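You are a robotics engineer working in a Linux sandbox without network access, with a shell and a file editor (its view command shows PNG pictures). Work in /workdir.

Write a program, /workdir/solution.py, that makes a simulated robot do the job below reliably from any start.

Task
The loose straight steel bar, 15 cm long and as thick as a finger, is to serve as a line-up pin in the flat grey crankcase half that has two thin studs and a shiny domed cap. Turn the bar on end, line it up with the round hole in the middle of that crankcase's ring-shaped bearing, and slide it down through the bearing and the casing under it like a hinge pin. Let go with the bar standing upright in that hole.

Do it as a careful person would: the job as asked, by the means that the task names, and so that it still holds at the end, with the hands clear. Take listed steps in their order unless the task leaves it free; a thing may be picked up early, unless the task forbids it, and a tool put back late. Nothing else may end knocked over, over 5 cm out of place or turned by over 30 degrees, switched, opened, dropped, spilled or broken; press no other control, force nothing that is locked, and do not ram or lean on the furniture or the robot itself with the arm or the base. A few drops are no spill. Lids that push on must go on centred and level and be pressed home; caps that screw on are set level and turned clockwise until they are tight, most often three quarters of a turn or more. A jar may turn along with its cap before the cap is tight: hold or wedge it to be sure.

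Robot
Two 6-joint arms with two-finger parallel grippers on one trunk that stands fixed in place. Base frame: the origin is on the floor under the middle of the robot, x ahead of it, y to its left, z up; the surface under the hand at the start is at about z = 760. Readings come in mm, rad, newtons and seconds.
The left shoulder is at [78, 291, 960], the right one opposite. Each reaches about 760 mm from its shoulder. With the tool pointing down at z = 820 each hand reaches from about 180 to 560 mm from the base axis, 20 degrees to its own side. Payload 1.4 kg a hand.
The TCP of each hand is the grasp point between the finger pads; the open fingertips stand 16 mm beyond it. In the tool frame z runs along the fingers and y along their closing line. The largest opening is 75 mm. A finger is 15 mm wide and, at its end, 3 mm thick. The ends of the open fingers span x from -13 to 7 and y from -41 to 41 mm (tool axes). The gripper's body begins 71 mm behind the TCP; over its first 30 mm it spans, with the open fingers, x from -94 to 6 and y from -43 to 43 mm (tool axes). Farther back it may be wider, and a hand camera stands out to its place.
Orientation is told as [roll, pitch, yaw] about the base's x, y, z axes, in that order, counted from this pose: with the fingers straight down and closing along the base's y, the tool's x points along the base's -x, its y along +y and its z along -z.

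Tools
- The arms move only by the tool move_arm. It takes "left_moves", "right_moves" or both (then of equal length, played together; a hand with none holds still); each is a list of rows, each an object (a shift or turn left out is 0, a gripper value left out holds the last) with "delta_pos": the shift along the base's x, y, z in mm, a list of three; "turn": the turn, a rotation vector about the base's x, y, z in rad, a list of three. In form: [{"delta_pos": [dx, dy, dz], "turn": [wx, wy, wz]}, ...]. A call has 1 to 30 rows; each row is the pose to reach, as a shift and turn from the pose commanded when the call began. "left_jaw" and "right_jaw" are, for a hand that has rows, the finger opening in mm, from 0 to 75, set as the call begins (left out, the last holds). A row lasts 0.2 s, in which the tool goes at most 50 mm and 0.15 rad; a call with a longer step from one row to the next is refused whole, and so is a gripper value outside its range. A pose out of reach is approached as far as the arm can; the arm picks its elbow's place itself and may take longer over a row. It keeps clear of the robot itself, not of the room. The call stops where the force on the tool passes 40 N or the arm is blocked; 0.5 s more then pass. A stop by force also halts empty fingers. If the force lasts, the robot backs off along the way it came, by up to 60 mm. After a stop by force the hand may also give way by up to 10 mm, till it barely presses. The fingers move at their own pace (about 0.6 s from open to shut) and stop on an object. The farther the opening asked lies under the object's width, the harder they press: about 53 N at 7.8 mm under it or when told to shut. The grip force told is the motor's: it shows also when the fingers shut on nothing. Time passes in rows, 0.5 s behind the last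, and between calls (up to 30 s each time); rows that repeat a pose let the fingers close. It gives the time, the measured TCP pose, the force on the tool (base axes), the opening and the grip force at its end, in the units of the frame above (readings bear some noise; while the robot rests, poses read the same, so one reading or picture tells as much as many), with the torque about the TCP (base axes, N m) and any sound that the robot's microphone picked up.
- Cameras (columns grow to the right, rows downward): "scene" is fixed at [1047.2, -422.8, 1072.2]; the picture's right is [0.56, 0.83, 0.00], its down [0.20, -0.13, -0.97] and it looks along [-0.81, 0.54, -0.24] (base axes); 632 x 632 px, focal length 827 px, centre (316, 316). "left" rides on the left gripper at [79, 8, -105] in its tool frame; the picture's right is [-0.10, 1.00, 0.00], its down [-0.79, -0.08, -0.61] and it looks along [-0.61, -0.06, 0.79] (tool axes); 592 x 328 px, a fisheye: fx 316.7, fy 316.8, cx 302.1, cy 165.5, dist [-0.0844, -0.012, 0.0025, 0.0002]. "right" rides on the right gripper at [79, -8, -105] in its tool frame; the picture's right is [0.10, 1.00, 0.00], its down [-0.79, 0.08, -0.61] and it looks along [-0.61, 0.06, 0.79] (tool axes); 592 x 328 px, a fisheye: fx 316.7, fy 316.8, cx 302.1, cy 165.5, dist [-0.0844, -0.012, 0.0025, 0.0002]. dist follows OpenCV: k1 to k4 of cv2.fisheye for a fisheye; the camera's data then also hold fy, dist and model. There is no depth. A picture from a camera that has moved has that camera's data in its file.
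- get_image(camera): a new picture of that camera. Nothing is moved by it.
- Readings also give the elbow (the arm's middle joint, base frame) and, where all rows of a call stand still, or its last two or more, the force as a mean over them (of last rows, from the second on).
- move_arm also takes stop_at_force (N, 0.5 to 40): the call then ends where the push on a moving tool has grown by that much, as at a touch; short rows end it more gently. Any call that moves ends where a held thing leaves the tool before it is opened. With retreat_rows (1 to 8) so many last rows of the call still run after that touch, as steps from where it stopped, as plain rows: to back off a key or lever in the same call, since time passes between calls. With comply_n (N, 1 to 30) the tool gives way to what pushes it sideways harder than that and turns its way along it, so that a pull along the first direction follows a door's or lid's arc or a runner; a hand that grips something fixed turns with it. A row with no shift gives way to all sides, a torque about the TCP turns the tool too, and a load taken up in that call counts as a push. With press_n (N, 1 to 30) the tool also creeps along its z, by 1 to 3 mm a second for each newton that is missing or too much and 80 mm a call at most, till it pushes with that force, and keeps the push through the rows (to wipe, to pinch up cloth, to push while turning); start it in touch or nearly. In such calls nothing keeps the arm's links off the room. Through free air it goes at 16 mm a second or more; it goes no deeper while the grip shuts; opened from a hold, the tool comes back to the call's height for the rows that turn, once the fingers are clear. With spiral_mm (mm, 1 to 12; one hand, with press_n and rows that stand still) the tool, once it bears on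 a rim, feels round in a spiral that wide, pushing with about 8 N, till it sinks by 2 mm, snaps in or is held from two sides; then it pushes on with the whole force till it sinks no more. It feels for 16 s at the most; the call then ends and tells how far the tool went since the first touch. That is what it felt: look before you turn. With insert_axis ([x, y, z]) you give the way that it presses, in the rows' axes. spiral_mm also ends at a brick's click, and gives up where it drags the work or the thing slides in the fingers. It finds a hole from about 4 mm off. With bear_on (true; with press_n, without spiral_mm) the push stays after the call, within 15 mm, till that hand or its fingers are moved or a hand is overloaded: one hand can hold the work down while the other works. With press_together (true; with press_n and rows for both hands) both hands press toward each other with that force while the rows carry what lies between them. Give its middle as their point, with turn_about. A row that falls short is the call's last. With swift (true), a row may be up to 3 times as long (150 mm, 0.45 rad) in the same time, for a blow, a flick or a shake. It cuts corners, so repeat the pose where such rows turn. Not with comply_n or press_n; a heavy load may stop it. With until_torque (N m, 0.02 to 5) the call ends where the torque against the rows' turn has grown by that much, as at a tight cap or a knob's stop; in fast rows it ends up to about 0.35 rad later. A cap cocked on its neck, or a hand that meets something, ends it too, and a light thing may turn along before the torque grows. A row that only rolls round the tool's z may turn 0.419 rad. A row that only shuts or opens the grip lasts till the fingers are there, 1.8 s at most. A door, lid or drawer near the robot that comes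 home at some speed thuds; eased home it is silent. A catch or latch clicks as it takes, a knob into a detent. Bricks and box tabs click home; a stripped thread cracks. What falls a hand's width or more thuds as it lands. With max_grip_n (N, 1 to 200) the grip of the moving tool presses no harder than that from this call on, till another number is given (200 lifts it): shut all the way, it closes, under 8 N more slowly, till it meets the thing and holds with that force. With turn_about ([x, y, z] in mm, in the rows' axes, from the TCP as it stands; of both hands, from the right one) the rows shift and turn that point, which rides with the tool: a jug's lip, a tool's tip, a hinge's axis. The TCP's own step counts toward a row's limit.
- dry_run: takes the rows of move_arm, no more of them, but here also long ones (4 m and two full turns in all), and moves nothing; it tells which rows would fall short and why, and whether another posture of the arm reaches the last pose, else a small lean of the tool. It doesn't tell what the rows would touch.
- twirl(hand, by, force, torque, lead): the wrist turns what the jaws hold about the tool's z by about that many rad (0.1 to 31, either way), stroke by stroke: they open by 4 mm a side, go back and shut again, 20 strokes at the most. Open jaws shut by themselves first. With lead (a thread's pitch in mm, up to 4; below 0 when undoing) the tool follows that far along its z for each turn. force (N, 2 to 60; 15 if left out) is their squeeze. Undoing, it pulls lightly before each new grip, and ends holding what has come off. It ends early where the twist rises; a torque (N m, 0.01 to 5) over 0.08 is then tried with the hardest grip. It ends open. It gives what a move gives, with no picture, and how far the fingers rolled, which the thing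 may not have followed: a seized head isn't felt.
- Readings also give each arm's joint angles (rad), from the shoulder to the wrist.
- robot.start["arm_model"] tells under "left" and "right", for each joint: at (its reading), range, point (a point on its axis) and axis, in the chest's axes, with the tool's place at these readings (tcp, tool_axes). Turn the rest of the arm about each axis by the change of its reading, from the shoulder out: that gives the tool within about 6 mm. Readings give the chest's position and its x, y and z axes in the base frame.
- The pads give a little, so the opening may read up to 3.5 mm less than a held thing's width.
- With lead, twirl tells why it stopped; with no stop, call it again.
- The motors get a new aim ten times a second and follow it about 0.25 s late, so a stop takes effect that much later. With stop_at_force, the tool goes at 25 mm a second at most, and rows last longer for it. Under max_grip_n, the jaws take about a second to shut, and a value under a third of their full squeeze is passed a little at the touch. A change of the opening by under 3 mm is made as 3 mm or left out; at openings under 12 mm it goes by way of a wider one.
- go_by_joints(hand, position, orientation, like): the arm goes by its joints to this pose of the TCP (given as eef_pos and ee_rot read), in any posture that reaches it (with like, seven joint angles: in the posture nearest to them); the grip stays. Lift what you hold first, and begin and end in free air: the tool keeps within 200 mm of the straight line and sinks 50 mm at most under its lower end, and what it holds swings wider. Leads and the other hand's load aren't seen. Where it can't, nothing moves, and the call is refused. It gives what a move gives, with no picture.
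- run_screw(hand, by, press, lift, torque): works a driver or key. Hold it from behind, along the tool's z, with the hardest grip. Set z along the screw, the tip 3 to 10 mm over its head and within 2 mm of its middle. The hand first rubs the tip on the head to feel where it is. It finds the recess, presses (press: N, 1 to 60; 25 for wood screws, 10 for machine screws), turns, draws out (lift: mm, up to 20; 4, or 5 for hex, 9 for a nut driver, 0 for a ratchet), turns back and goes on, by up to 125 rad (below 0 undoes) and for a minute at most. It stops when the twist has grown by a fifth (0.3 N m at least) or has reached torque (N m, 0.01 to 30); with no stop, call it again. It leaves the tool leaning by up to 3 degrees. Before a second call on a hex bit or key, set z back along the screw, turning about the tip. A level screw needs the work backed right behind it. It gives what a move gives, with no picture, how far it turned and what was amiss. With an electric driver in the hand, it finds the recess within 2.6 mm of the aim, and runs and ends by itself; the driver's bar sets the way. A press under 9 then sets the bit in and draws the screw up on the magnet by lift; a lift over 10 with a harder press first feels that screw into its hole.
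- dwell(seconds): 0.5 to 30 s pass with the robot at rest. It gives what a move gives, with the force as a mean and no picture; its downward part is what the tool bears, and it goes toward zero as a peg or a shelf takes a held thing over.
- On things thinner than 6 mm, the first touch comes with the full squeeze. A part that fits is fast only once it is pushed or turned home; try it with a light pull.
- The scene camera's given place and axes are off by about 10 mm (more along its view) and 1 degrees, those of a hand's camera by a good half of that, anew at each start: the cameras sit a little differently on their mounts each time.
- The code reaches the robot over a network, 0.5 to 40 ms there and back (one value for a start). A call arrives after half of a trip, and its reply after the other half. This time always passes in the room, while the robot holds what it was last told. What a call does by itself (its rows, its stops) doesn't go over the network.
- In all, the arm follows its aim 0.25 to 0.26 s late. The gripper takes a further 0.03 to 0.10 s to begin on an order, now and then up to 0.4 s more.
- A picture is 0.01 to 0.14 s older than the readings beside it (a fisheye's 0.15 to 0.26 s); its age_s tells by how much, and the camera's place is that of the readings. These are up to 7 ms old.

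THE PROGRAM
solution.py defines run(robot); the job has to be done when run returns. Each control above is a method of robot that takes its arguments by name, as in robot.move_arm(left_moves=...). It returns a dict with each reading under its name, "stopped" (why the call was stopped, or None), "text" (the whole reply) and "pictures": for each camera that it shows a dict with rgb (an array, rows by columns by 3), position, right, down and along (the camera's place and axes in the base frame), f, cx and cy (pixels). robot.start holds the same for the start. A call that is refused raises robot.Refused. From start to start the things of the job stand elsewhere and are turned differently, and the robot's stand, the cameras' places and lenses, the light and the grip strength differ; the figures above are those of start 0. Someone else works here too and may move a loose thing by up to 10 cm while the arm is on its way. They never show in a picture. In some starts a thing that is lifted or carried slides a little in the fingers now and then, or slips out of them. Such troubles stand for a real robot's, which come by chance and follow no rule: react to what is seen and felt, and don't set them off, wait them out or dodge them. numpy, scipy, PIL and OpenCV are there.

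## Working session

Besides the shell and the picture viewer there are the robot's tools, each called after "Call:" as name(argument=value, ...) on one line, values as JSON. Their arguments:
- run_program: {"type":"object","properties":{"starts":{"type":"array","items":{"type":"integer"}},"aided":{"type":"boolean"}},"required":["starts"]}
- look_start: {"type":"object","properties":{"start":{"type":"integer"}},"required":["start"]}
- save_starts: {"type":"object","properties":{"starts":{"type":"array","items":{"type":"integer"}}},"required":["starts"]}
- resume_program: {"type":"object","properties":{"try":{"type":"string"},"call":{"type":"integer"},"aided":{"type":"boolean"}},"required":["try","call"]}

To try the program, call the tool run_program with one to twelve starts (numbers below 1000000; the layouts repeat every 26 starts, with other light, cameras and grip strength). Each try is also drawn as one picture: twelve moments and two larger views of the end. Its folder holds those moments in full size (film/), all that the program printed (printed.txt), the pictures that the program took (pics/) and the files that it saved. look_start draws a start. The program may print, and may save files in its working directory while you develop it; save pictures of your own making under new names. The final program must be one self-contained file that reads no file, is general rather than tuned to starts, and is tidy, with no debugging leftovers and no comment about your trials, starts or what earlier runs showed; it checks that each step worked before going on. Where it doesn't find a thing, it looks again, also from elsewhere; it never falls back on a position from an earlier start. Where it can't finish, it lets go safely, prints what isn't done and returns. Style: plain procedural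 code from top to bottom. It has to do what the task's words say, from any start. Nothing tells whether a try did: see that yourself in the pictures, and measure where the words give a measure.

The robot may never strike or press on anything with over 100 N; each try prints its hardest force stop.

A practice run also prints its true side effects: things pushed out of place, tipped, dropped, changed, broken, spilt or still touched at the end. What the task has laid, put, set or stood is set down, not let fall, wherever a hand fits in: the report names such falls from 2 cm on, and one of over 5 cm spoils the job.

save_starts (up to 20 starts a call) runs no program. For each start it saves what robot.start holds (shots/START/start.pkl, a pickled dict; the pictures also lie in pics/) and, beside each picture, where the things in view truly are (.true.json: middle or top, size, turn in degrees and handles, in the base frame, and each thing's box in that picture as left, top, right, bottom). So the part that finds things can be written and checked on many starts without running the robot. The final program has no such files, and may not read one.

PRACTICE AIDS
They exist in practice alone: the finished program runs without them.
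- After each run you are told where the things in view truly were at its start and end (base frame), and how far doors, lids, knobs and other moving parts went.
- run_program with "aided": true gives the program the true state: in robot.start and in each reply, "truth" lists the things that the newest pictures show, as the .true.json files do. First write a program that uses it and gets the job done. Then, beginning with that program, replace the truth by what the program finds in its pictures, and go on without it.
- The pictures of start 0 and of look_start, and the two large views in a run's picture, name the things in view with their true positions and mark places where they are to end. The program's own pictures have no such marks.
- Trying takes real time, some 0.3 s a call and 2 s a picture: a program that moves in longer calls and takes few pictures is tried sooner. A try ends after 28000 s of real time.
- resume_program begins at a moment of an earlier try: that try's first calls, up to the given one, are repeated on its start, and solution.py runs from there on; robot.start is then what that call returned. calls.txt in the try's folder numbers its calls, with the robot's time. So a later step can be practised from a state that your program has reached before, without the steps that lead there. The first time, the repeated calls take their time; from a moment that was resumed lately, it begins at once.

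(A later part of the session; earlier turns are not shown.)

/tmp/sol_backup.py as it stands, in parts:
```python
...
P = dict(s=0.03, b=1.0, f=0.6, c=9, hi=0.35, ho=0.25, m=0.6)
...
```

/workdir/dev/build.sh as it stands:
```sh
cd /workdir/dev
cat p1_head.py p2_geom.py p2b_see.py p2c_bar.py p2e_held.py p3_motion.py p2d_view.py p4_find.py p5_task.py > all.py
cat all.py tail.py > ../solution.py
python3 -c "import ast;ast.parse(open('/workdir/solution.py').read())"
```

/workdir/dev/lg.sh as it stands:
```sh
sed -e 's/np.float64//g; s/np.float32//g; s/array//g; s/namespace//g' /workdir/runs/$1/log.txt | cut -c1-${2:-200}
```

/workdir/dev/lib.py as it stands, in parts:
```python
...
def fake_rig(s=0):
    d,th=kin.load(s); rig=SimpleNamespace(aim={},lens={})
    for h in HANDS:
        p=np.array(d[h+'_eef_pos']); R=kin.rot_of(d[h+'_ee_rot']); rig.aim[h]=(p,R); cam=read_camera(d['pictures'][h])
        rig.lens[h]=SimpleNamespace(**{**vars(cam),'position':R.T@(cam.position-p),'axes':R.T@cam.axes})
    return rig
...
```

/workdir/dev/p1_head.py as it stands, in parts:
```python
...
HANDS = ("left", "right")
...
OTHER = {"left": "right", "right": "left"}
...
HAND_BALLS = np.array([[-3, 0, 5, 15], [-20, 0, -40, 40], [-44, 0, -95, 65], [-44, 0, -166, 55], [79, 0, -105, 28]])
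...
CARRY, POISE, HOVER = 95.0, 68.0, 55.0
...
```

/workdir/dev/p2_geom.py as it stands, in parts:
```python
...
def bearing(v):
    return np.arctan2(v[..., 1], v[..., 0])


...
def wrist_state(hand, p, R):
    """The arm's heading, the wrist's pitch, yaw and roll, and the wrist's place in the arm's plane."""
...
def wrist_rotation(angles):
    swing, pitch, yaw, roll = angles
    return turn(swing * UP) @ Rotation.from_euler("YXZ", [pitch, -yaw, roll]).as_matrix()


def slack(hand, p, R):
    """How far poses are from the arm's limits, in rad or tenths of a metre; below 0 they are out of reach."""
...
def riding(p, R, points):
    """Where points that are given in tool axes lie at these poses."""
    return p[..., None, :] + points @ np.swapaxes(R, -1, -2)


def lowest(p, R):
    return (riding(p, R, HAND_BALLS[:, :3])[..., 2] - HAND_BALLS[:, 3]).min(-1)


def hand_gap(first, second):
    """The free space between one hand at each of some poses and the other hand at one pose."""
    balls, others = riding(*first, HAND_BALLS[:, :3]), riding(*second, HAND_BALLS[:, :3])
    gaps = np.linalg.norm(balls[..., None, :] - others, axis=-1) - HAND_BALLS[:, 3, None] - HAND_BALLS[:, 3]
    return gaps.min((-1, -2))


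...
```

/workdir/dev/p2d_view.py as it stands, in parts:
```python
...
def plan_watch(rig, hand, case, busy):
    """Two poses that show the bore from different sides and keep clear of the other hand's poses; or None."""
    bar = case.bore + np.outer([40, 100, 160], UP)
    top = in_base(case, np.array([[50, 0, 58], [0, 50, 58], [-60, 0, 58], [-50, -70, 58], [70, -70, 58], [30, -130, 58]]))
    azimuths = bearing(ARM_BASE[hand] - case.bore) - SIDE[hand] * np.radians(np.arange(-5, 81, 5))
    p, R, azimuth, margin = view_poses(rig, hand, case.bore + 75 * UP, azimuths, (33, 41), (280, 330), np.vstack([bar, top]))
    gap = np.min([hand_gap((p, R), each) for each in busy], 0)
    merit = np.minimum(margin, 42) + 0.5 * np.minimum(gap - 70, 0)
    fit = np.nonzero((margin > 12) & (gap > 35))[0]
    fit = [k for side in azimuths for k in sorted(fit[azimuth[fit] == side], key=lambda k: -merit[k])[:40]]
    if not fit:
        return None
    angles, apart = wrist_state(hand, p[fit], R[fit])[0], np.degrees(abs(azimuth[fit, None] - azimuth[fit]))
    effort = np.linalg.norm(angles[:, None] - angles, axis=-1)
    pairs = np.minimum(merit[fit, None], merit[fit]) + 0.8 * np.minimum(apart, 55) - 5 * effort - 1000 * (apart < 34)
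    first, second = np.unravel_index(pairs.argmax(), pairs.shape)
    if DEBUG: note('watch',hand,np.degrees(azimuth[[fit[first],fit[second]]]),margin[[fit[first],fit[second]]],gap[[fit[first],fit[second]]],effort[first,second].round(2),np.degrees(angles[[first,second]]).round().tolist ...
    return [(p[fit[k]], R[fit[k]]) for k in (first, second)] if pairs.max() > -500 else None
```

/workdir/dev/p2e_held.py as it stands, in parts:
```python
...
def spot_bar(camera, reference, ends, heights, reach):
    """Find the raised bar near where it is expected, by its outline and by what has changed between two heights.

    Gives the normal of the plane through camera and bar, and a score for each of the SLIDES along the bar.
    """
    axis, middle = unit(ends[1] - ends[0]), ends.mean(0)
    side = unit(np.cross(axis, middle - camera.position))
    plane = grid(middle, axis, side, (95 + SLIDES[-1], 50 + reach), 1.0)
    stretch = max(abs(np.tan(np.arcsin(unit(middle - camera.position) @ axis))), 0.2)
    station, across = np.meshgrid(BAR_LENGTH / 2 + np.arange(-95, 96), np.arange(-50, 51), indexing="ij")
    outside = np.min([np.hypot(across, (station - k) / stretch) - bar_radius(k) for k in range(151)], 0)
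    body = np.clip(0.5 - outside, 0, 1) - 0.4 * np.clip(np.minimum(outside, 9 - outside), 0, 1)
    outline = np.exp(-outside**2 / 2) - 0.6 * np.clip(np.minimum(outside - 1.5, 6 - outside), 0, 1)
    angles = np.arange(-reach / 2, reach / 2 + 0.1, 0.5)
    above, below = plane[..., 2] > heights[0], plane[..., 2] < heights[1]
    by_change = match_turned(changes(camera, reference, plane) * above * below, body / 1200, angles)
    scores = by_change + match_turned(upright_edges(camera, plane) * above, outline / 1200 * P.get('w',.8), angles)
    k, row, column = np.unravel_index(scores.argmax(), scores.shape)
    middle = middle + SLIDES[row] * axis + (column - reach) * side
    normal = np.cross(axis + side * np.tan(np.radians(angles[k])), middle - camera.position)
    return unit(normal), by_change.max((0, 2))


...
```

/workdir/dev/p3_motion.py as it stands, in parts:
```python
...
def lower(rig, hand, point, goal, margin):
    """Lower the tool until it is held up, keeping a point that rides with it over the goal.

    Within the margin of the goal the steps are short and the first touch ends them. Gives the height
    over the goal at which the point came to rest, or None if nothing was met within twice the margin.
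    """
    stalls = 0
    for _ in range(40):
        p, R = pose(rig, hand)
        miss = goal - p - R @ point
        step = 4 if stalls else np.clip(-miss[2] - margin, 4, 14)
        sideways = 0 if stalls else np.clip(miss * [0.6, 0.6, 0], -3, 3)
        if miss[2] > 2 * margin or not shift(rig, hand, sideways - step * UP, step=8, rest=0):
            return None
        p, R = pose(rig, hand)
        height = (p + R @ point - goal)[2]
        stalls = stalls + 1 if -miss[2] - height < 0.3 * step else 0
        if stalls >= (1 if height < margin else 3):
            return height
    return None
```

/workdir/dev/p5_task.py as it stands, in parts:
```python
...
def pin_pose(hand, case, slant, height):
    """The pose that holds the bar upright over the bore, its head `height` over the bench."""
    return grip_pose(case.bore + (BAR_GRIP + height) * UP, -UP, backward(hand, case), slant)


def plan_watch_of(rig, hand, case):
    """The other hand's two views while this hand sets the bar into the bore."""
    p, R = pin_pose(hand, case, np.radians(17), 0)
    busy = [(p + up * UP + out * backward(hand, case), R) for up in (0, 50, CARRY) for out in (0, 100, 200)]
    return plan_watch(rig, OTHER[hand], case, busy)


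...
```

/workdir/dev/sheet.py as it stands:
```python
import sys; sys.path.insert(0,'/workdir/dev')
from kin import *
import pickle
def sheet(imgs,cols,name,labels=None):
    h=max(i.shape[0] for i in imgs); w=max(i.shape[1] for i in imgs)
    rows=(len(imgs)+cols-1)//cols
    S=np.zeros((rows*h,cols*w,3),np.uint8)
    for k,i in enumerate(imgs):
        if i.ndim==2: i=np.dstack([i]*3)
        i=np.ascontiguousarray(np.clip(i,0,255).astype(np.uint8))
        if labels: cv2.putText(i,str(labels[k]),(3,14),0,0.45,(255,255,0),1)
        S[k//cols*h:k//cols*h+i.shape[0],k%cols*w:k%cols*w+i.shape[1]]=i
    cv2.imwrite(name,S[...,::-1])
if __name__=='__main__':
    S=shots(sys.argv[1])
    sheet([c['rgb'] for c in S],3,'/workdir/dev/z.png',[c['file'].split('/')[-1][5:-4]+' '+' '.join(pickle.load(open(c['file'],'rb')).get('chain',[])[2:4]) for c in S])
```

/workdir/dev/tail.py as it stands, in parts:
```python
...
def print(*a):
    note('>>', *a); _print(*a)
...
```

```bash
cd /workdir/dev; python3 - <<'E'
s=open('p2e_held.py').read()
s=s.replace("outline / 1200 * P.get('w',.8)","outline / 2000")
open('p2e_held.py','w').write(s)
s=open('p3_motion.py').read()
s=s.replace('''        stalls = stalls + 1 if -miss[2] - height < 0.3 * step else 0
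''','''        may_touch = height < margin or rig.now[hand + "_ft_force"][2] > 1.5
        stalls = stalls + 1 if may_touch and -miss[2] - height < 0.3 * step else 0
''')
open('p3_motion.py','w').write(s)
E
cat > t36.py <<'E'
from lib import *
import lib
for f in ('p3_motion','p4_find','p5_task'): exec(open(f+'.py').read(),vars(lib))
lib.note=lambda *a:None
src=open('p2d_view.py').read()
rig=fake_rig(0)
rng=np.random.default_rng(0)
for W in (5,10):
  exec(src.replace('5 * effort',f'{W} * effort'),vars(lib)); print('W',W)
  for x,y in product((607,657,707),(-7,-57,-107)):
    case=SimpleNamespace(bore=np.array([x,y,760.])+np.r_[rng.normal(0,6,2),0],yaw=0.)
    row=[]
    for hand in HANDS:
        room=min(slack(hand,*lib.pin_pose(hand,case,np.radians(17),h)) for h in (0,CARRY))
        if room<0.05: row.append(f'{hand}: -'); continue
        v=lib.plan_watch_of(rig,hand,case)
        if v is None: row.append(f'{hand}: none'); continue
        o=OTHER[hand]; a0,a1=[wrist_state(o,*u)[0] for u in v]
        path=[(v[0][0]+(v[1][0]-v[0][0])*t,lib.wrist_rotation(a0+(a1-a0)*t)) for t in np.linspace(0,1,25)]
        pp,RR=np.array([u[0] for u in path]),np.array([u[1] for u in path])
        gap=min(hand_gap((pp,RR),lib.pin_pose(hand,case,np.radians(17),h)).min() for h in (0,50,CARRY))
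        balls=riding(pp,RR,HAND_BALLS[:,:3]); bar=(np.linalg.norm((balls-case.bore)[...,:2],axis=-1)-HAND_BALLS[:,3]).min()
        cams=[u[0]+u[1]@rig.lens[o].position-case.bore for u in v]
        row.append(f'{hand}: eff {np.linalg.norm(a1-a0):.1f} apart {abs((np.degrees(bearing(cams[0])-bearing(cams[1]))+180)%360-180):.0f} gap {gap:.0f} bar {bar:.0f} slack {slack(o,pp,RR).min():.2f} low {lowest(pp,RR).min():.0f}')
    print(x,y,' | '.join(row))
E
python3 t36.py
```

```text
W 5
607 -7 left: eff 1.2 apart 50 gap 71 bar 142 slack 0.04 low 881 | right: eff 0.8 apart 55 gap 58 bar 84 slack 0.11 low 905
607 -57 left: eff 1.2 apart 50 gap 69 bar 142 slack 0.06 low 881 | right: eff 0.8 apart 55 gap 57 bar 84 slack 0.07 low 905
607 -107 left: eff 1.9 apart 55 gap 105 bar 115 slack 0.16 low 888 | right: eff 0.9 apart 55 gap 59 bar 86 slack 0.11 low 905
657 -7 left: eff 3.4 apart 55 gap 75 bar 132 slack 0.09 low 891 | right: eff 1.1 apart 55 gap 47 bar 90 slack 0.10 low 889
657 -57 left: eff 0.9 apart 50 gap 67 bar 122 slack 0.04 low 924 | right: eff 1.2 apart 55 gap 60 bar 96 slack 0.17 low 889
657 -107 left: eff 3.4 apart 55 gap 104 bar 141 slack 0.15 low 875 | right: eff 1.4 apart 55 gap 72 bar 98 slack 0.09 low 883
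707 -7 left: eff 1.1 apart 45 gap 65 bar 124 slack 0.04 low 899 | right: eff 1.3 apart 55 gap 61 bar 97 slack 0.09 low 883
707 -57 left: - | right: eff 1.5 apart 55 gap 71 bar 98 slack 0.08 low 883
707 -107 left: - | right: eff 1.4 apart 50 gap 69 bar 98 slack 0.08 low 883
W 10
607 -7 left: eff 0.8 apart 45 gap 57 bar 90 slack 0.08 low 909 | right: eff 0.8 apart 55 gap 44 bar 79 slack 0.04 low 905
607 -57 left: eff 1.2 apart 50 gap 70 bar 142 slack 0.06 low 881 | right: eff 0.8 apart 55 gap 57 bar 84 slack 0.11 low 905
607 -107 left: eff 0.9 apart 55 gap 27 bar 61 slack 0.24 low 900 | right: eff 0.9 apart 55 gap 59 bar 86 slack 0.11 low 905
657 -7 left: eff 0.8 apart 45 gap 66 bar 125 slack 0.05 low 924 | right: eff 1.1 apart 55 gap 48 bar 90 slack 0.10 low 889
657 -57 left: eff 0.9 apart 50 gap 67 bar 122 slack 0.04 low 924 | right: eff 0.8 apart 50 gap 64 bar 93 slack 0.10 low 905
657 -107 left: eff 1.1 apart 40 gap 51 bar 84 slack 0.08 low 898 | right: eff 0.8 apart 50 gap 62 bar 93 slack 0.10 low 905
707 -7 left: eff 1.1 apart 45 gap 64 bar 124 slack 0.05 low 899 | right: eff 0.8 apart 50 gap 59 bar 93 slack 0.10 low 905
707 -57 left: - | right: eff 1.5 apart 55 gap 70 bar 98 slack 0.08 low 883
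707 -107 left: - | right: eff 1.4 apart 50 gap 68 bar 98 slack 0.08 low 883
```

```bash
cd /workdir/dev; sed -i 's/- 5 \* effort - 1000/- 2 * effort**2 - 1000/' p2d_view.py; grep -n 'effort\*\*2' p2d_view.py; sed -i 's/for W in (5,10)/for W in (5,)/' t36.py; python3 t36.py; sh build.sh
```

```text
51:    pairs = np.minimum(merit[fit, None], merit[fit]) + 0.8 * np.minimum(apart, 55) - 2 * effort**2 - 1000 * (apart < 34)
W 5
607 -7 left: eff 1.2 apart 50 gap 71 bar 142 slack 0.04 low 881 | right: eff 0.8 apart 55 gap 58 bar 84 slack 0.11 low 905
607 -57 left: eff 1.2 apart 50 gap 69 bar 142 slack 0.06 low 881 | right: eff 0.8 apart 55 gap 57 bar 84 slack 0.07 low 905
607 -107 left: eff 1.9 apart 55 gap 105 bar 115 slack 0.16 low 888 | right: eff 0.9 apart 55 gap 59 bar 86 slack 0.11 low 905
657 -7 left: eff 1.1 apart 40 gap 72 bar 125 slack 0.05 low 898 | right: eff 1.1 apart 55 gap 47 bar 90 slack 0.10 low 889
657 -57 left: eff 0.9 apart 50 gap 67 bar 122 slack 0.04 low 924 | right: eff 1.2 apart 55 gap 60 bar 96 slack 0.17 low 889
657 -107 left: eff 1.1 apart 40 gap 51 bar 84 slack 0.08 low 898 | right: eff 1.4 apart 55 gap 72 bar 98 slack 0.09 low 883
707 -7 left: eff 1.1 apart 45 gap 65 bar 124 slack 0.04 low 899 | right: eff 1.3 apart 55 gap 61 bar 97 slack 0.09 low 883
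707 -57 left: - | right: eff 1.5 apart 55 gap 71 bar 98 slack 0.08 low 883
707 -107 left: - | right: eff 1.4 apart 50 gap 69 bar 98 slack 0.08 low 883
```

Call:
run_program(starts=[30,38,42,35,22,1,2,3,4,6,10,11], aided=true)

```text
start 30: the program ran to its end; ended at 159 s after 95 calls; force stops 0; side effects: none; picture: runs/014_start30/film.png
truly, at the start (base frame, mm): extension bar middle [287.0, 124.0, 769.0], turned 128.0 degrees; stator seat on the outer side of the flywheel side top [607.0, -57.0, 777.0], turned -90.0 degrees; domed hub cap middle [602.0, -162.0, 798.0], turned -90.0 degrees; flywheel side crankcase middle [580.0, -100.0, 789.0], turned -90.0 degrees; gear cluster middle [630.0, 200.0, 805.0], turned -90.0 degrees; steel strap middle [677.0, -169.0, 819.0], turned -45.0 degrees
truly, at the end (base frame, mm): extension bar middle [608.0, -55.0, 835.0], turned 139.0 degrees; stator seat on the outer side of the flywheel side top [607.0, -57.0, 777.0], turned -90.0 degrees; domed hub cap middle [602.0, -162.0, 798.0], turned -90.0 degrees; gear cluster middle [630.0, 200.0, 805.0], turned -90.0 degrees; steel strap middle [677.0, -169.0, 819.0], turned -45.0 degrees
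truly, parts that move: selector wheel turns from -36 (shut) to 36 (open) degrees: 0 at the start, 0 to 0 on the way, 0 at the end; roller lever turns from 0 (shut) to 18 (open) degrees: 0.1 at the start, 0.1 to 0.1 on the way, 0.1 at the end
Laying the bar so that it can be taken by its thin end.
Over the bore: 15.6 mm off its middle, leaning 2.0 degrees.
Over the bore: 2.2 mm off its middle, leaning 1.3 degrees.
Let go: the bar's head is 0.4 mm from the middle of the bore's bottom; it leans 0.6 degrees.
Done: the bar stands upright in the bore.
cpu 13 t 159.3 pics 16

start 38: the program ran to its end; ended at 111 s after 64 calls; force stops 0; side effects: none; picture: runs/014_start38/film.png
truly, at the start (base frame, mm): extension bar middle [349.0, 73.0, 769.0], turned 65.0 degrees; stator seat on the outer side of the flywheel side top [657.0, -57.0, 777.0], turned -90.0 degrees; domed hub cap middle [652.0, -162.0, 798.0], turned -90.0 degrees; gear cluster middle [680.0, 200.0, 805.0], turned -90.0 degrees; flywheel side crankcase middle [630.0, -100.0, 789.0], turned -90.0 degrees
truly, at the end (base frame, mm): extension bar middle [656.0, -57.0, 835.0], turned 155.0 degrees; stator seat on the outer side of the flywheel side top [657.0, -57.0, 777.0], turned -90.0 degrees; spark plug middle [400.0, 700.0, 810.0], turned -70.0 degrees; cylinder head middle [400.0, 700.0, 782.0], turned -70.0 degrees; domed hub cap middle [652.0, -162.0, 798.0], turned -90.0 degrees; gear cluster middle [680.0, 200.0, 805.0], turned -90.0 degrees
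truly, parts that move: selector wheel turns from -36 (shut) to 36 (open) degrees: 0 at the start, 0 to 0 on the way, 0 at the end; lever roller turns from 0 (shut) to 360 (open) degrees: 0.1 at the start, 0.1 to 0.1 on the way, 0.1 at the end; roller lever turns from 0 (shut) to 18 (open) degrees: 0.1 at the start, 0.1 to 0.1 on the way, 0.1 at the end
Over the bore: 23.2 mm off its middle, leaning 3.3 degrees.
Over the bore: 3.9 mm off its middle, leaning 1.3 degrees.
Let go: the bar's head is 4.4 mm from the middle of the bore's bottom; it leans 1.3 degrees.
Done: the bar stands upright in the bore.
cpu 10 t 111.5 pics 12

start 42: the program ran to its end; ended at 150 s after 90 calls; force stops 0; side effects: none; picture: runs/014_start42/film.png
truly, at the start (base frame, mm): extension bar middle [351.0, 155.0, 769.0], turned 148.0 degrees; stator seat on the outer side of the flywheel side top [657.0, -57.0, 777.0], turned -90.0 degrees; gear cluster middle [680.0, 200.0, 805.0], turned -90.0 degrees; domed hub cap middle [652.0, -162.0, 798.0], turned -90.0 degrees
truly, at the end (base frame, mm): extension bar middle [660.0, -54.0, 835.0], turned 139.0 degrees; stator seat on the outer side of the flywheel side top [657.0, -57.0, 777.0], turned -90.0 degrees; domed hub cap middle [652.0, -162.0, 798.0], turned -90.0 degrees; gear cluster middle [680.0, 200.0, 805.0], turned -90.0 degrees
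truly, parts that move: selector wheel turns from -36 (shut) to 36 (open) degrees: 0 at the start, 0 to 0 on the way, 0 at the end; roller lever turns from 0 (shut) to 18 (open) degrees: 0.1 at the start, 0.1 to 0.1 on the way, 0.1 at the end
Laying the bar so that it can be taken by its thin end.
Over the bore: 14.4 mm off its middle, leaning 2.7 degrees.
Over the bore: 2.8 mm off its middle, leaning 0.1 degrees.
Let go: the bar's head is 3.2 mm from the middle of the bore's bottom; it leans 0.7 degrees.
Done: the bar stands upright in the bore.
cpu 13 t 150.3 pics 15

start 35: the program ran to its end; ended at 177 s after 101 calls; force stops 0; side effects: none; picture: runs/014_start35/film.png
truly, at the start (base frame, mm): extension bar middle [315.0, 61.0, 769.0], turned -142.0 degrees; stator seat on the outer side of the flywheel side top [607.0, -107.0, 777.0], turned -90.0 degrees; domed hub cap middle [602.0, -212.0, 798.0], turned -90.0 degrees; flywheel side crankcase middle [580.0, -150.0, 789.0], turned -90.0 degrees; steel strap middle [677.0, -219.0, 819.0], turned -45.0 degrees; gear cluster middle [630.0, 150.0, 805.0], turned -90.0 degrees
truly, at the end (base frame, mm): extension bar middle [610.0, -109.0, 835.0], turned -52.0 degrees; stator seat on the outer side of the flywheel side top [607.0, -107.0, 777.0], turned -90.0 degrees; spark plug middle [350.0, 650.0, 810.0], turned -70.0 degrees; cylinder head middle [350.0, 650.0, 782.0], turned -70.0 degrees; domed hub cap middle [602.0, -212.0, 798.0], turned -90.0 degrees; gear cluster middle [630.0, 150.0, 805.0], turned -90.0 degrees; steel strap middle [677.0, -219.0, 819.0], turned -45.0 degrees; flywheel side crankcase middle [580.0, -150.0, 789.0], turned -90.0 degrees
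truly, parts that move: selector wheel turns from -36 (shut) to 36 (open) degrees: 0 at the start, 0 to 0 on the way, 0 at the end; lever roller turns from 0 (shut) to 360 (open) degrees: 0.1 at the start, 0.1 to 0.1 on the way, 0.1 at the end; roller lever turns from 0 (shut) to 18 (open) degrees: 0.1 at the start, 0.1 to 0.1 on the way, 0.1 at the end
Laying the bar so that it can be taken by its thin end.
The bar isn't in the hand; looking for it again.
Over the bore: 16.9 mm off its middle, leaning 3.5 degrees.
Over the bore: 1.0 mm off its middle, leaning 0.1 degrees.
Let go: the bar's head is 2.2 mm from the middle of the bore's bottom; it leans 1.4 degrees.
Done: the bar stands upright in the bore.
cpu 16 t 177.3 pics 18

start 22: the program ran to its end; ended at 109 s after 64 calls; force stops 0; side effects: none; picture: runs/014_start22/film.png
truly, at the start (base frame, mm): extension bar middle [370.0, -50.0, 769.0], turned 106.0 degrees; stator seat on the outer side of the flywheel side top [607.0, -57.0, 777.0], turned -90.0 degrees; domed hub cap middle [602.0, -162.0, 798.0], turned -90.0 degrees; flywheel side crankcase middle [580.0, -100.0, 789.0], turned -90.0 degrees; steel strap middle [677.0, -169.0, 819.0], turned -45.0 degrees; gear cluster middle [630.0, 200.0, 805.0], turned -90.0 degrees
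truly, at the end (base frame, mm): extension bar middle [609.0, -57.0, 835.0], turned 176.0 degrees; stator seat on the outer side of the flywheel side top [607.0, -57.0, 777.0], turned -90.0 degrees; domed hub cap middle [602.0, -162.0, 798.0], turned -90.0 degrees; gear cluster middle [630.0, 200.0, 805.0], turned -90.0 degrees; steel strap middle [677.0, -169.0, 819.0], turned -45.0 degrees
truly, parts that move: selector wheel turns from -36 (shut) to 36 (open) degrees: 0 at the start, 0 to 0 on the way, 0 at the end; lever roller turns from 0 (shut) to 360 (open) degrees: 0.1 at the start, 0.1 to 0.1 on the way, 0.1 at the end; roller lever turns from 0 (shut) to 18 (open) degrees: 0.1 at the start, 0.1 to 0.1 on the way, 0.1 at the end
Over the bore: 21.0 mm off its middle, leaning 5.6 degrees.
Over the bore: 2.1 mm off its middle, leaning 2.2 degrees.
Let go: the bar's head is 3.3 mm from the middle of the bore's bottom; it leans 1.2 degrees.
Done: the bar stands upright in the bore.
cpu 10 t 109.2 pics 13

start 1: the program ran to its end; ended at 108 s after 62 calls; force stops 0; side effects: none; picture: runs/014_start1/film.png
truly, at the start (base frame, mm): extension bar middle [438.0, 223.0, 769.0], turned 85.0 degrees; stator seat on the outer side of the flywheel side top [657.0, -57.0, 777.0], turned -90.0 degrees; gear cluster middle [680.0, 200.0, 805.0], turned -90.0 degrees; domed hub cap middle [652.0, -162.0, 798.0], turned -90.0 degrees
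truly, at the end (base frame, mm): extension bar middle [659.0, -57.0, 835.0], turned 157.0 degrees; cylinder head middle [400.0, 700.0, 782.0], turned -70.0 degrees; domed hub cap middle [652.0, -162.0, 798.0], turned -90.0 degrees; gear cluster middle [680.0, 200.0, 805.0], turned -90.0 degrees
truly, parts that move: selector wheel turns from -36 (shut) to 36 (open) degrees: 0 at the start, 0 to 0 on the way, 0 at the end; roller lever turns from 0 (shut) to 18 (open) degrees: 0.1 at the start, 0.1 to 0.1 on the way, 0.1 at the end
Over the bore: 6.7 mm off its middle, leaning 5.4 degrees.
Over the bore: 1.2 mm off its middle, leaning 0.7 degrees.
Let go: the bar's head is 3.4 mm from the middle of the bore's bottom; it leans 0.0 degrees.
Done: the bar stands upright in the bore.
cpu 9 t 108.4 pics 12

start 2: the program ran to its end; ended at 170 s after 97 calls; force stops 0; side effects: none; picture: runs/014_start2/film.png
truly, at the start (base frame, mm): extension bar middle [461.0, 104.0, 769.0], turned -37.0 degrees; stator seat on the outer side of the flywheel side top [607.0, -107.0, 777.0], turned -90.0 degrees; domed hub cap middle [602.0, -212.0, 798.0], turned -90.0 degrees; gear cluster middle [630.0, 150.0, 805.0], turned -90.0 degrees; flywheel side crankcase middle [580.0, -150.0, 789.0], turned -90.0 degrees; steel strap middle [677.0, -219.0, 819.0], turned -45.0 degrees
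truly, at the end (base frame, mm): extension bar middle [607.0, -107.0, 835.0], turned 98.0 degrees; stator seat on the outer side of the flywheel side top [607.0, -107.0, 777.0], turned -90.0 degrees; domed hub cap middle [602.0, -212.0, 798.0], turned -90.0 degrees; gear cluster middle [630.0, 150.0, 805.0], turned -90.0 degrees; steel strap middle [677.0, -219.0, 819.0], turned -45.0 degrees; flywheel side crankcase middle [580.0, -150.0, 789.0], turned -90.0 degrees
truly, parts that move: lever roller turns from 0 (shut) to 360 (open) degrees: 0.1 at the start, 0.1 to 0.1 on the way, 0.1 at the end; roller lever turns from 0 (shut) to 18 (open) degrees: 0.1 at the start, 0.1 to 0.1 on the way, 0.1 at the end; selector wheel turns from -36 (shut) to 36 (open) degrees: 0 at the start, 0 to 0 on the way, 0 at the end
Laying the bar so that it can be taken by its thin end.
Over the bore: 3.1 mm off its middle, leaning 1.3 degrees.
Over the bore: 2.5 mm off its middle, leaning 0.6 degrees.
Let go: the bar's head is 2.7 mm from the middle of the bore's bottom; it leans 0.0 degrees.
Done: the bar stands upright in the bore.
cpu 17 t 170.3 pics 18

start 3: the program ran to its end; ended at 106 s after 63 calls; force stops 0; side effects: none; picture: runs/014_start3/film.png
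truly, at the start (base frame, mm): extension bar middle [364.0, 151.0, 769.0], turned 16.0 degrees; stator seat on the outer side of the flywheel side top [657.0, -57.0, 777.0], turned -90.0 degrees; gear cluster middle [680.0, 200.0, 805.0], turned -90.0 degrees; domed hub cap middle [652.0, -162.0, 798.0], turned -90.0 degrees; flywheel side crankcase middle [630.0, -100.0, 789.0], turned -90.0 degrees; steel strap middle [727.0, -169.0, 819.0], turned -45.0 degrees
truly, at the end (base frame, mm): extension bar middle [657.0, -60.0, 835.0], turned 155.0 degrees; stator seat on the outer side of the flywheel side top [657.0, -57.0, 777.0], turned -90.0 degrees; cylinder head middle [400.0, 700.0, 782.0], turned -70.0 degrees; domed hub cap middle [652.0, -162.0, 798.0], turned -90.0 degrees; gear cluster middle [680.0, 200.0, 805.0], turned -90.0 degrees
truly, parts that move: selector wheel turns from -36 (shut) to 36 (open) degrees: 0 at the start, 0 to 0 on the way, 0 at the end; lever roller turns from 0 (shut) to 360 (open) degrees: 0.1 at the start, 0.1 to 0.1 on the way, 0.1 at the end; roller lever turns from 0 (shut) to 18 (open) degrees: 0.1 at the start, 0.1 to 0.1 on the way, 0.1 at the end
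Over the bore: 8.2 mm off its middle, leaning 3.6 degrees.
Over the bore: 5.0 mm off its middle, leaning 0.2 degrees.
Let go: the bar's head is 3.7 mm from the middle of the bore's bottom; it leans 1.5 degrees.
Done: the bar stands upright in the bore.
cpu 10 t 106.4 pics 12

start 4: the program ran to its end; ended at 162 s after 98 calls; force stops 0; side effects: none; picture: runs/014_start4/film.png
truly, at the start (base frame, mm): extension bar middle [287.0, 124.0, 769.0], turned 128.0 degrees; stator seat on the outer side of the flywheel side top [607.0, -57.0, 777.0], turned -90.0 degrees; domed hub cap middle [602.0, -162.0, 798.0], turned -90.0 degrees; flywheel side crankcase middle [580.0, -100.0, 789.0], turned -90.0 degrees; steel strap middle [677.0, -169.0, 819.0], turned -45.0 degrees; gear cluster middle [630.0, 200.0, 805.0], turned -90.0 degrees
truly, at the end (base frame, mm): extension bar middle [609.0, -56.0, 835.0], turned 140.0 degrees; stator seat on the outer side of the flywheel side top [607.0, -57.0, 777.0], turned -90.0 degrees; domed hub cap middle [602.0, -162.0, 798.0], turned -90.0 degrees; gear cluster middle [630.0, 200.0, 805.0], turned -90.0 degrees
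truly, parts that move: selector wheel turns from -36 (shut) to 36 (open) degrees: 0 at the start, 0 to 0 on the way, 0 at the end; roller lever turns from 0 (shut) to 18 (open) degrees: 0.1 at the start, 0.1 to 0.1 on the way, 0.1 at the end
Laying the bar so that it can be taken by its thin end.
Over the bore: 7.5 mm off its middle, leaning 2.8 degrees.
Over the bore: 4.3 mm off its middle, leaning 0.4 degrees.
Let go: the bar's head is 2.0 mm from the middle of the bore's bottom; it leans 0.6 degrees.
Done: the bar stands upright in the bore.
cpu 14 t 161.8 pics 17

start 6: the program ran to its end; ended at 260 s after 160 calls; force stops 0; side effects: none; picture: runs/014_start6/film.png
truly, at the start (base frame, mm): extension bar middle [434.0, 237.0, 769.0], turned 147.0 degrees; stator seat on the outer side of the flywheel side top [707.0, -7.0, 777.0], turned -90.0 degrees; spark plug middle [450.0, 750.0, 810.0], turned -70.0 degrees; cylinder head middle [450.0, 750.0, 782.0], turned -70.0 degrees
truly, at the end (base frame, mm): extension bar middle [713.0, -5.0, 835.0], turned -34.0 degrees; stator seat on the outer side of the flywheel side top [707.0, -7.0, 777.0], turned -90.0 degrees
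truly, parts that move: selector wheel turns from -36 (shut) to 36 (open) degrees: 0 at the start, 0 to 0 on the way, 0 at the end; roller lever turns from 0 (shut) to 18 (open) degrees: 0.1 at the start, 0.1 to 0.1 on the way, 0.1 at the end
The bar isn't in the hand; looking for it again.
! 34 55.4 stopped in row 6 (left hand): the held thing left the tool;  
The bar isn't in the hand; looking for it again.
! 55 84.2 stopped in row 6 (left hand): the held thing left the tool;  
The bar isn't in the hand; looking for it again.
Laying the bar so that it can be taken by its thin end.
! 108 164.6 stopped in row 16 (left hand): the held thing left the tool; 
The bar has left the fingers; looking for it again.
Over the bore: 13.9 mm off its middle, leaning 4.1 degrees.
Over the bore: 3.8 mm off its middle, leaning 2.5 degrees.
Let go: the bar's head is 3.3 mm from the middle of the bore's bottom; it leans 0.0 degrees.
Done: the bar stands upright in the bore.
cpu 27 t 260.1 pics 27

start 10: the program ran to its end; ended at 107 s after 63 calls; force stops 0; side effects: none; picture: runs/014_start10/film.png
truly, at the start (base frame, mm): extension bar middle [492.0, 102.0, 769.0], turned -116.0 degrees; stator seat on the outer side of the flywheel side top [657.0, -107.0, 777.0], turned -90.0 degrees; domed hub cap middle [652.0, -212.0, 798.0], turned -90.0 degrees; flywheel side crankcase middle [630.0, -150.0, 789.0], turned -90.0 degrees; gear cluster middle [680.0, 150.0, 805.0], turned -90.0 degrees; steel strap middle [727.0, -219.0, 819.0], turned -45.0 degrees
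truly, at the end (base frame, mm): extension bar middle [660.0, -105.0, 835.0], turned 149.0 degrees; stator seat on the outer side of the flywheel side top [657.0, -107.0, 777.0], turned -90.0 degrees; domed hub cap middle [652.0, -212.0, 798.0], turned -90.0 degrees
truly, parts that move: roller lever turns from 0 (shut) to 18 (open) degrees: 0.1 at the start, 0.1 to 0.1 on the way, 0.1 at the end; selector wheel turns from -36 (shut) to 36 (open) degrees: 0 at the start, 0 to 0 on the way, 0 at the end
Over the bore: 12.4 mm off its middle, leaning 7.8 degrees.
Over the bore: 2.8 mm off its middle, leaning 0.3 degrees.
Let go: the bar's head is 4.6 mm from the middle of the bore's bottom; it leans 0.8 degrees.
Done: the bar stands upright in the bore.
cpu 10 t 107.3 pics 13

start 11: the program ran to its end; ended at 237 s after 131 calls; force stops 0; side effects: none; picture: runs/014_start11/film.png
truly, at the start (base frame, mm): extension bar middle [405.0, 46.0, 769.0], turned -156.0 degrees; stator seat on the outer side of the flywheel side top [707.0, -107.0, 777.0], turned -90.0 degrees; domed hub cap middle [702.0, -212.0, 798.0], turned -90.0 degrees; flywheel side crankcase middle [680.0, -150.0, 789.0], turned -90.0 degrees; gear cluster middle [730.0, 150.0, 805.0], turned -90.0 degrees
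truly, at the end (base frame, mm): extension bar middle [712.0, -106.0, 835.0], turned 21.0 degrees
truly, parts that move: lever roller turns from 0 (shut) to 360 (open) degrees: 0.1 at the start, 0.1 to 0.1 on the way, 0.1 at the end; roller lever turns from 0 (shut) to 18 (open) degrees: 0.1 at the start, 0.1 to 0.1 on the way, 0.1 at the end; selector wheel turns from -36 (shut) to 36 (open) degrees: 0 at the start, 0 to 0 on the way, 0 at the end
The bar isn't in the hand; looking for it again.
Laying the bar so that it can be taken by its thin end.
! 67 109.9 stopped in row 6 (right hand): the held thing left the tool; 
The bar isn't in the hand; looking for it again.
Over the bore: 17.9 mm off its middle, leaning 5.5 degrees.
Over the bore: 4.0 mm off its middle, leaning 0.4 degrees.
Let go: the bar's head is 4.1 mm from the middle of the bore's bottom; it leans 1.5 degrees.
Done: the bar stands upright in the bore.
cpu 20 t 237.3 pics 24
```

```bash
cd /workdir; sh dev/lg.sh 014_start6 190 | grep -v '^fit\|^look\|^tri\|^watch' | grep -v '^  |.* 0.0 p.*w5[45]' | head -120
```

```text
  | 1 3.2 l 13 d[62.5, -148.0, -43.3] 11.4 p[290.5, 350.1, 953.1] F[0.2, 0.2, 1.2] w75.0 0.0  
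  | 2 6.2 r 12 d[205.7, 25.9, 92.2] 41.2 p[466.9, -43.7, 1084.2] F[-5.0, -1.1, -3.3] w0.0 39.8  
  # shot 1 right ['look_at', 'find_case', 'stand_bar'] [([434.0, 237.0, 769.0], 147.0, 0, [760.0, 779.0])]
case 0.76 (bore=([701.16,  -0.14, 760.  ]), yaw=(0.04735143032431053))
  | 4 11.3 r 16 d[-179.3, -306.0, -133.2] 41.3 p[290.8, -348.8, 951.3] F[0.2, 0.8, 1.5] w0.0 40.3  
  | 5 14.4 l 13 d[133.8, -109.8, 78.7] 62.2 p[421.4, 239.8, 1029.1] F[-2.6, 1.6, -2.1] w0.0 32.9  
  # shot 2 left ['look_at', 'find_bar', 'stand_bar'] [([434.0, 237.0, 769.0], 147.0, 0, [760.0, 779.0])]
far left [400. 100.] [((2.75), (0.24), ([444.25, 230.72])), ((0.8), (0.01), ([357.5 , 152.99]))]
  | 7 19.1 l 12 d[-66.1, -4.3, -125.8] 59.1 p[359.9, 234.9, 905.8] F[-1.0, 0.1, 1.0] w0.0 32.8  
  # shot 3 left ['look_at', 'confirm_bar', 'find_bar'] [([434.0, 237.0, 769.0], 147.0, 0, [760.0, 779.0])]
close [((2.94), (0.18), ([432.56, 228.86]), (146.0)), ((0.46), (0.09), ([479.4 , 196.59]), (-36.0))]
(hand='left', station=66.0, facing=-1, slant=0, tip=0, opening=55.0, merit=0.45000000000000007) [[468.66 284.95 767.5 ] [393.66 155.05 767.5 ]]
  | 9 23.8 l 13 d[82.3, -12.1, -4.4] 62.8 p[439.7, 223.6, 901.1] F[-1.1, 0.2, 0.1] w54.9 0.0  
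  # shot 4 left ['track_bar', 'hover', 'stand_bar'] [([450.0, 328.0, 769.0], 152.0, 40, [756.0, 783.0])]
track ((-1.08), (-0.05), [[84.0, -21.0], [104.0, 3.0]])
>> The bar isn't in the hand; looking for it again.
  | 14 30.4 l 9 d[-74.1, 126.7, 128.7] 37.9 p[363.0, 349.2, 1027.4] F[4.0, -1.4, 2.0] w0.0 39.2  
  # shot 5 left ['look_at', 'find_bar', 'stand_bar'] [([450.0, 328.0, 769.0], 152.0, 40, [756.0, 783.0])]
far left [432.56 228.86] [((3.23), (0.22), ([455.73, 329.04])), ((1.1), (0.1), ([261.43, 165.41]))]
  | 16 34.8 l 10 d[22.0, 41.2, -118.1] 36.4 p[383.2, 391.1, 913.1] F[-5.4, -0.6, -0.2] w0.0 39.1  
  # shot 6 left ['look_at', 'confirm_bar', 'find_bar'] [([450.0, 328.0, 769.0], 152.0, 40, [756.0, 783.0])]
close [((2.92), (0.16), ([445.32, 331.6 ]), (154.0)), ((0.9), (0.03), ([422.25, 430.91]), (-179.0))]
(hand='left', station=66.0, facing=-1, slant=0, tip=0, opening=55.0, merit=0.45000000000000007) [[468.66 324.95 767.5 ] [393.66 195.05 767.5 ]]
  | 18 39.9 l 15 d[70.0, -65.7, -12.1] 60.6 p[452.5, 329.5, 893.8] F[2.4, 0.6, -0.8] w55.2 0.0  
  # shot 7 left ['track_bar', 'hover', 'stand_bar'] [([450.0, 328.0, 769.0], 152.0, 40, [756.0, 783.0])]
track ((2.13), (1.66), [[7.0, -8.0], [8.0, -4.0]])
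  | 22 43.8 l 3 d[7.5, -7.7, -24.4] 2.1 p[455.7, 318.2, 805.8] F[-5.0, 0.4, 0.5] w55.2 0.2  
  | 33 53.6 l 5 d[0.0, 0.0, 0.0] 0.0 p[462.5, 321.7, 774.0] F[-1.9, -0.3, 4.9] w10.2 52.1  
  | 34 55.4 l 6 d[0.0, 0.0, 50.0] 0.0 p[456.1, 321.6, 804.8] F[-0.7, 0.4, -2.5] w0.0 40.0 stopped in row 6 (left hand): the held thing left the tool; the commanded pose is now the measured o
>> The bar isn't in the hand; looking for it again.
  | 35 57.1 l 6 d[0.0, 0.0, 95.2] 0.0 p[454.5, 320.9, 893.6] F[-0.3, -0.4, -2.1] w0.0 39.7  
  | 36 59.7 l 10 d[-101.3, 102.3, 135.3] 42.2 p[355.9, 424.1, 1032.6] F[0.4, -0.5, 0.0] w0.0 39.8  
  # shot 8 left ['look_at', 'find_bar', 'stand_bar'] [([444.0, 328.0, 769.0], 151.0, 40, [756.0, 783.0])]
far left [445.32 331.6 ] [((2.79), (0.13), ([450.59, 334.53])), ((0.41), (0.03), ([573.56, 313.32]))]
  | 38 64.3 l 12 d[22.5, -26.2, -124.8] 33.3 p[378.2, 397.3, 913.3] F[-1.9, 0.1, 0.1] w0.0 39.7  
  # shot 9 left ['look_at', 'confirm_bar', 'find_bar'] [([444.0, 328.0, 769.0], 151.0, 40, [756.0, 783.0])]
close [((3.05), (0.21), ([438.9 , 332.27]), (153.0)), ((1.16), (0.05), ([422.05, 428.54]), (0.0))]
(hand='left', station=66.0, facing=-1, slant=0, tip=0, opening=55.0, merit=0.45000000000000007) [[468.66 324.95 767.5 ] [393.66 195.05 767.5 ]]
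  | 40 69.3 l 15 d[69.6, -69.6, -12.1] 62.2 p[445.8, 329.9, 894.6] F[2.9, 0.9, -0.2] w54.9 0.1  
  # shot 10 left ['track_bar', 'hover', 'stand_bar'] [([444.0, 328.0, 769.0], 151.0, 40, [756.0, 783.0])]
track ((2.1), (1.7), [[7.0, -8.0], [9.0, -4.0]])
  | 44 73.2 l 3 d[7.7, -7.4, -24.2] 1.6 p[451.0, 321.3, 806.6] F[-4.9, 0.6, 0.8] w54.9 0.1  
  | 54 82.1 l 5 d[0.0, 0.0, 0.0] 0.0 p[454.5, 322.7, 774.3] F[-0.2, -0.2, 4.8] w10.2 51.7  
  | 55 84.2 l 6 d[0.0, 0.0, 50.0] 0.0 p[449.3, 322.3, 803.9] F[-0.4, 0.2, -0.9] w0.0 40.2 stopped in row 6 (left hand): the held thing left the tool; the commanded pose is now the measured o
>> The bar isn't in the hand; looking for it again.
  | 56 86.0 l 6 d[0.0, 0.0, 96.1] 0.0 p[447.4, 322.1, 894.8] F[1.4, 0.1, -1.6] w0.0 40.2  
  | 57 88.5 l 10 d[-101.2, 102.0, 135.3] 42.4 p[350.5, 420.0, 1032.7] F[0.7, 0.0, 0.6] w0.0 40.0  
  # shot 11 left ['look_at', 'find_bar', 'stand_bar'] [([435.0, 329.0, 769.0], 150.0, 40, [756.0, 783.0])]
far left [438.9  332.27] [((3.11), (0.18), ([441.69, 334.84])), ((1.07), (0.01), ([350.7, 334.1]))]
  | 59 93.3 l 12 d[20.1, -26.5, -124.8] 33.3 p[368.3, 398.3, 912.3] F[-4.7, -1.0, -0.9] w0.0 40.4  
  # shot 12 left ['look_at', 'confirm_bar', 'find_bar'] [([435.0, 329.0, 769.0], 150.0, 40, [756.0, 783.0])]
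close [((3.04), (0.18), ([430.84, 332.99]), (152.0)), ((0.96), (0.03), ([421.21, 431.37]), (-179.0))]
(hand='left', station=66.0, facing=-1, slant=0, tip=0, opening=55.0, merit=0.45000000000000007) [[468.66 324.95 767.5 ] [393.66 195.05 767.5 ]]
  | 61 98.4 l 15 d[70.5, -69.1, -12.1] 63.2 p[438.1, 330.1, 895.8] F[4.1, 0.3, 0.9] w55.2 0.1  
  # shot 13 left ['track_bar', 'hover', 'stand_bar'] [([435.0, 329.0, 769.0], 150.0, 40, [756.0, 783.0])]
track ((2.18), (1.76), [[7.0, -8.0], [9.0, -5.0]])
  | 65 102.4 l 3 d[7.5, -7.8, -25.3] 1.9 p[444.1, 319.2, 803.7] F[0.2, -0.2, 0.7] w55.2 0.1  
  | 76 112.1 l 5 d[0.0, 0.0, 0.0] 0.0 p[448.7, 323.2, 773.7] F[-0.5, -1.2, 8.3] w10.2 51.6  
  | 77 113.8 l 6 d[0.0, 0.0, 50.0] 0.0 p[440.4, 323.6, 798.6] F[0.0, -0.2, -2.7] w10.2 51.6  
>> Laying the bar so that it can be taken by its thin end.
  | 78 115.6 l 6 d[-8.8, -55.6, 9.4] 1.1 p[434.9, 267.1, 811.0] F[5.4, 0.5, -2.9] w10.2 52.1  
  | 79 121.1 l 25 d[0.0, 0.0, 0.0] 89.6 p[434.5, 267.2, 811.8] F[4.5, -0.5, -2.0] w10.2 51.8  
  | 80 122.1 l 2 d[0.0, 0.0, -14.0] 0.0 p[438.1, 266.7, 807.0] F[-0.3, -0.3, 1.8] w10.2 51.8  
  | 81 123.0 l 2 d[-2.2, 0.3, -14.0] 0.0 p[436.2, 267.3, 792.7] F[2.2, -0.3, -0.5] w10.2 52.5  
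  | 82 123.7 l 1 d[-1.0, -0.1, -4.0] 0.0 p[434.3, 267.0, 787.7] F[-0.4, -0.1, 1.0] w10.2 52.2  
  | 83 124.5 l 1 d[0.1, 0.1, -4.0] 0.0 p[433.0, 266.8, 784.0] F[-4.1, -0.6, 1.1] w10.2 52.0  
  | 84 125.2 l 1 d[0.9, 0.2, -4.0] 0.0 p[433.5, 266.9, 779.4] F[-1.5, -0.1, 0.6] w10.2 51.6  
  | 85 125.9 l 1 d[0.6, 0.2, -4.0] 0.0 p[433.7, 266.8, 779.1] F[-1.7, -0.5, 2.8] w10.2 52.6  
  | 86 127.7 l 5 d[0.0, 0.0, 0.0] 0.0 p[436.1, 267.1, 778.6] F[0.1, -0.7, 2.0] w40.2 0.1  
  | 87 129.1 l 4 d[0.0, 0.0, 60.0] 0.0 p[431.2, 267.0, 827.2] F[-3.2, -0.2, -1.3] w40.2 0.1  
  | 88 130.7 l 5 d[0.0, 0.0, 67.5] 0.0 p[432.6, 266.5, 895.4] F[-0.1, 0.2, -1.6] w40.2 0.0  
  | 89 133.6 l 12 d[-48.8, -93.5, 147.3] 42.9 p[386.4, 176.7, 1045.1] F[1.0, 0.5, 2.3] w0.0 36.7  
  # shot 14 left ['look_at', 'find_bar', 'stand_bar'] [([431.0, 252.0, 769.0], -121.0, 0, [760.0, 779.0])]
far left [431.2 267. ] [((3.19), (0.27), ([442.61, 249.39])), ((0.42), (0.01), ([465.56, 288.7 ]))]
  | 91 138.8 l 15 d[25.8, -26.8, -142.4] 51.2 p[409.7, 148.7, 907.2] F[-5.7, 1.0, -0.1] w0.0 36.8  
  # shot 15 left ['look_at', 'confirm_bar', 'find_bar'] [([431.0, 252.0, 769.0], -121.0, 0, [760.0, 779.0])]
close [((3.16), (0.26), ([431.58, 245.91]), (-121.0)), ((0.17), (0.02), ([460.61, 297.4 ]), (0.0))]
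(hand='left', station=120.0, facing=1, slant=(0.24434609527920614), tip=0, opening=55.0, merit=(0.21858407346410208)) None
  | 93 145.8 l 27 d[-4.1, 56.8, -6.7] 135.6 p[406.2, 205.1, 895.3] F[3.5, -1.8, 0.6] w55.5 0.0  
  # shot 16 left ['track_bar', 'hover', 'stand_bar'] [([431.0, 252.0, 769.0], -121.0, 0, [760.0, 779.0])]
track ((2.49), (1.95), [[5.0, -4.0], [3.0, -3.0]])
  | 97 149.6 l 3 d[4.1, -3.0, -24.2] 1.2 p[409.7, 202.9, 807.6] F[0.9, -0.6, 1.6] w55.5 0.0  
  | 105 156.9 l 5 d[0.0, 0.0, 0.0] 0.0 p[417.6, 198.4, 776.3] F[0.2, 0.6, 4.3] w10.2 52.0  
  | 106 158.6 l 6 d[0.0, 0.0, 50.0] 0.0 p[403.1, 206.1, 805.0] F[0.3, 0.0, -3.9] w10.2 52.1  
  | 107 160.3 l 4 d[0.0, 0.0, 45.5] 0.0 p[403.8, 206.1, 851.6] F[-0.5, 0.5, -2.5] w10.2 52.3  
  | 108 164.6 l 30 d[84.2, -101.8, 112.4] 115.7 p[450.4, 154.6, 912.1] F[0.4, -0.1, 0.2] w0.0 40.4 stopped in row 16 (left hand): the held thing left the tool; the commanded pose is now the 
>> The bar has left the fingers; looking for it again.
  | 109 167.3 l 11 d[-42.2, 204.8, 129.3] 36.0 p[408.2, 359.0, 1034.7] F[-1.3, -0.8, -2.5] w0.0 40.0  
  # shot 17 left ['look_at', 'find_bar', 'stand_bar'] [([480.0, 80.0, 766.0], -140.0, 169, [750.0, 781.0])]
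far left [431.58 245.91] [((3.0), (0.37), ([494.46,  75.9 ])), ((0.41), (0.05), ([287.7, 309.8]))]
  | 111 172.2 l 13 d[113.2, -237.1, -123.0] 24.7 p[522.2, 126.1, 923.1] F[0.2, 0.3, -0.2] w0.0 39.7  
  # shot 18 left ['look_at', 'confirm_bar', 'find_bar'] [([480.0, 80.0, 766.0], -140.0, 169, [750.0, 781.0])]
close [((3.17), (0.27), ([486.25,  71.03]), (-142.0)), ((0.93), (0.02), ([439.59, 105.89]), (-1.0))]
(hand='left', station=120.0, facing=1, slant=(0.24434609527920614), tip=0, opening=55.0, merit=(0.21858407346410208)) None
  | 113 176.7 l 15 d[-72.5, -80.9, -20.2] 75.1 p[450.7, 44.3, 901.9] F[0.0, 2.3, 0.2] w54.9 0.1  
  # shot 19 left ['track_bar', 'hover', 'stand_bar'] [([480.0, 80.0, 766.0], -140.0, 169, [750.0, 781.0])]
track ((2.04), (1.37), [[-8.0, -5.0], [-7.0, -6.0]])
  | 117 180.5 l 3 d[-7.1, -5.5, -23.8] 0.9 p[442.4, 36.1, 806.6] F[0.5, 0.9, 2.5] w54.9 0.1  
  | 125 187.8 l 5 d[0.0, 0.0, 0.0] 0.0 p[447.1, 30.1, 778.4] F[-2.9, 1.6, 3.6] w10.2 52.7  
  | 126 189.5 l 6 d[0.0, 0.0, 50.0] 0.0 p[433.6, 40.2, 801.6] F[0.1, -0.3, -2.8] w10.2 51.8  
  | 127 191.1 l 4 d[0.0, 0.0, 47.4] 0.0 p[434.1, 41.5, 849.6] F[-0.1, 0.4, -1.9] w10.2 52.1  
  | 128 197.7 l 30 d[56.2, 52.0, 109.9] 124.5 p[491.4, 89.6, 957.6] F[3.3, -2.3, -1.5] w10.2 51.4  
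  | 129 199.6 l 7 d[6.5, 6.0, 12.7] 13.3 p[498.5, 94.8, 968.9] F[4.1, -1.3, -2.0] w10.2 51.3  
  | 130 206.2 r 30 d[275.1, 250.3, 30.6] 159.1 p[563.5, -98.1, 978.4] F[-4.4, -1.3, 1.3] w0.0 40.2  
  | 131 207.3 r 3 d[6.2, 5.7, 0.7] 3.5 p[569.8, -92.1, 980.3] F[-3.0, -0.2, 1.6] w0.0 40.2  
  | 132 211.2 r 17 d[126.2, -60.4, 6.1] 44.5 p[698.1, -149.9, 993.8] F[-6.4, 0.4, 0.8] w0.0 40.0  
  # shot 20 right ['start_watch', 'set_in_bore', 'stand_bar'] [([511.0, 92.0, 908.0], -50.0, 92, [832.0, 984.0])]
ref 0.82 [-14.31  17.23  -1.58] [ 0.54 -0.4   1.2 ]
  | 134 215.5 r 17 d[-126.2, 60.4, -6.1] 44.5 p[573.2, -93.3, 975.0] F[2.6, 0.6, -2.2] w0.0 39.9  
  # shot 21 right ['start_watch', 'set_in_bore', 'stand_bar'] [([511.0, 92.0, 908.0], -50.0, 92, [832.0, 983.0])]
ref 0.74 [-10.12   4.74  -4.6 ] [ 2.49 -0.8   1.17]
  | 136 219.0 l 13 d[190.2, -89.0, 0.0] 0.0 p[686.6, 7.9, 975.7] F[-7.6, 4.0, -1.2] w10.2 51.9  
  # shot 22 right ['measure_bar', 'line_up', 'slide_in'] [([701.0, 3.0, 913.0], -71.0, 91, [838.0, 989.0])]
  | 138 223.1 r 17 d[126.2, -60.4, 6.1] 44.5 p[697.3, -150.7, 993.1] F[-6.9, 0.0, 0.8] w0.0 39.9  
  # shot 23 right ['measure_bar', 'line_up', 'slide_in'] [([701.0, 3.0, 913.0], -71.0, 91, [838.0, 989.0])]
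>> Over the bore: 13.9 mm off its middle, leaning 4.1 degrees.
  | 140 225.2 l 2 d[10.9, -2.6, -9.1] 4.1 p[698.0, 3.4, 966.3] F[-2.8, 0.9, -0.4] w10.2 52.4  
  # shot 24 right ['measure_bar', 'line_up', 'slide_in'] [([711.0, -6.0, 904.0], 49.0, 90, [829.0, 980.0])]
  | 142 229.3 r 17 d[-126.2, 60.4, -6.1] 44.5 p[574.1, -92.9, 976.4] F[2.8, 1.7, -1.3] w0.0 40.2  
  # shot 25 right ['measure_bar', 'line_up', 'slide_in'] [([711.0, -6.0, 904.0], 49.0, 90, [829.0, 980.0])]
```

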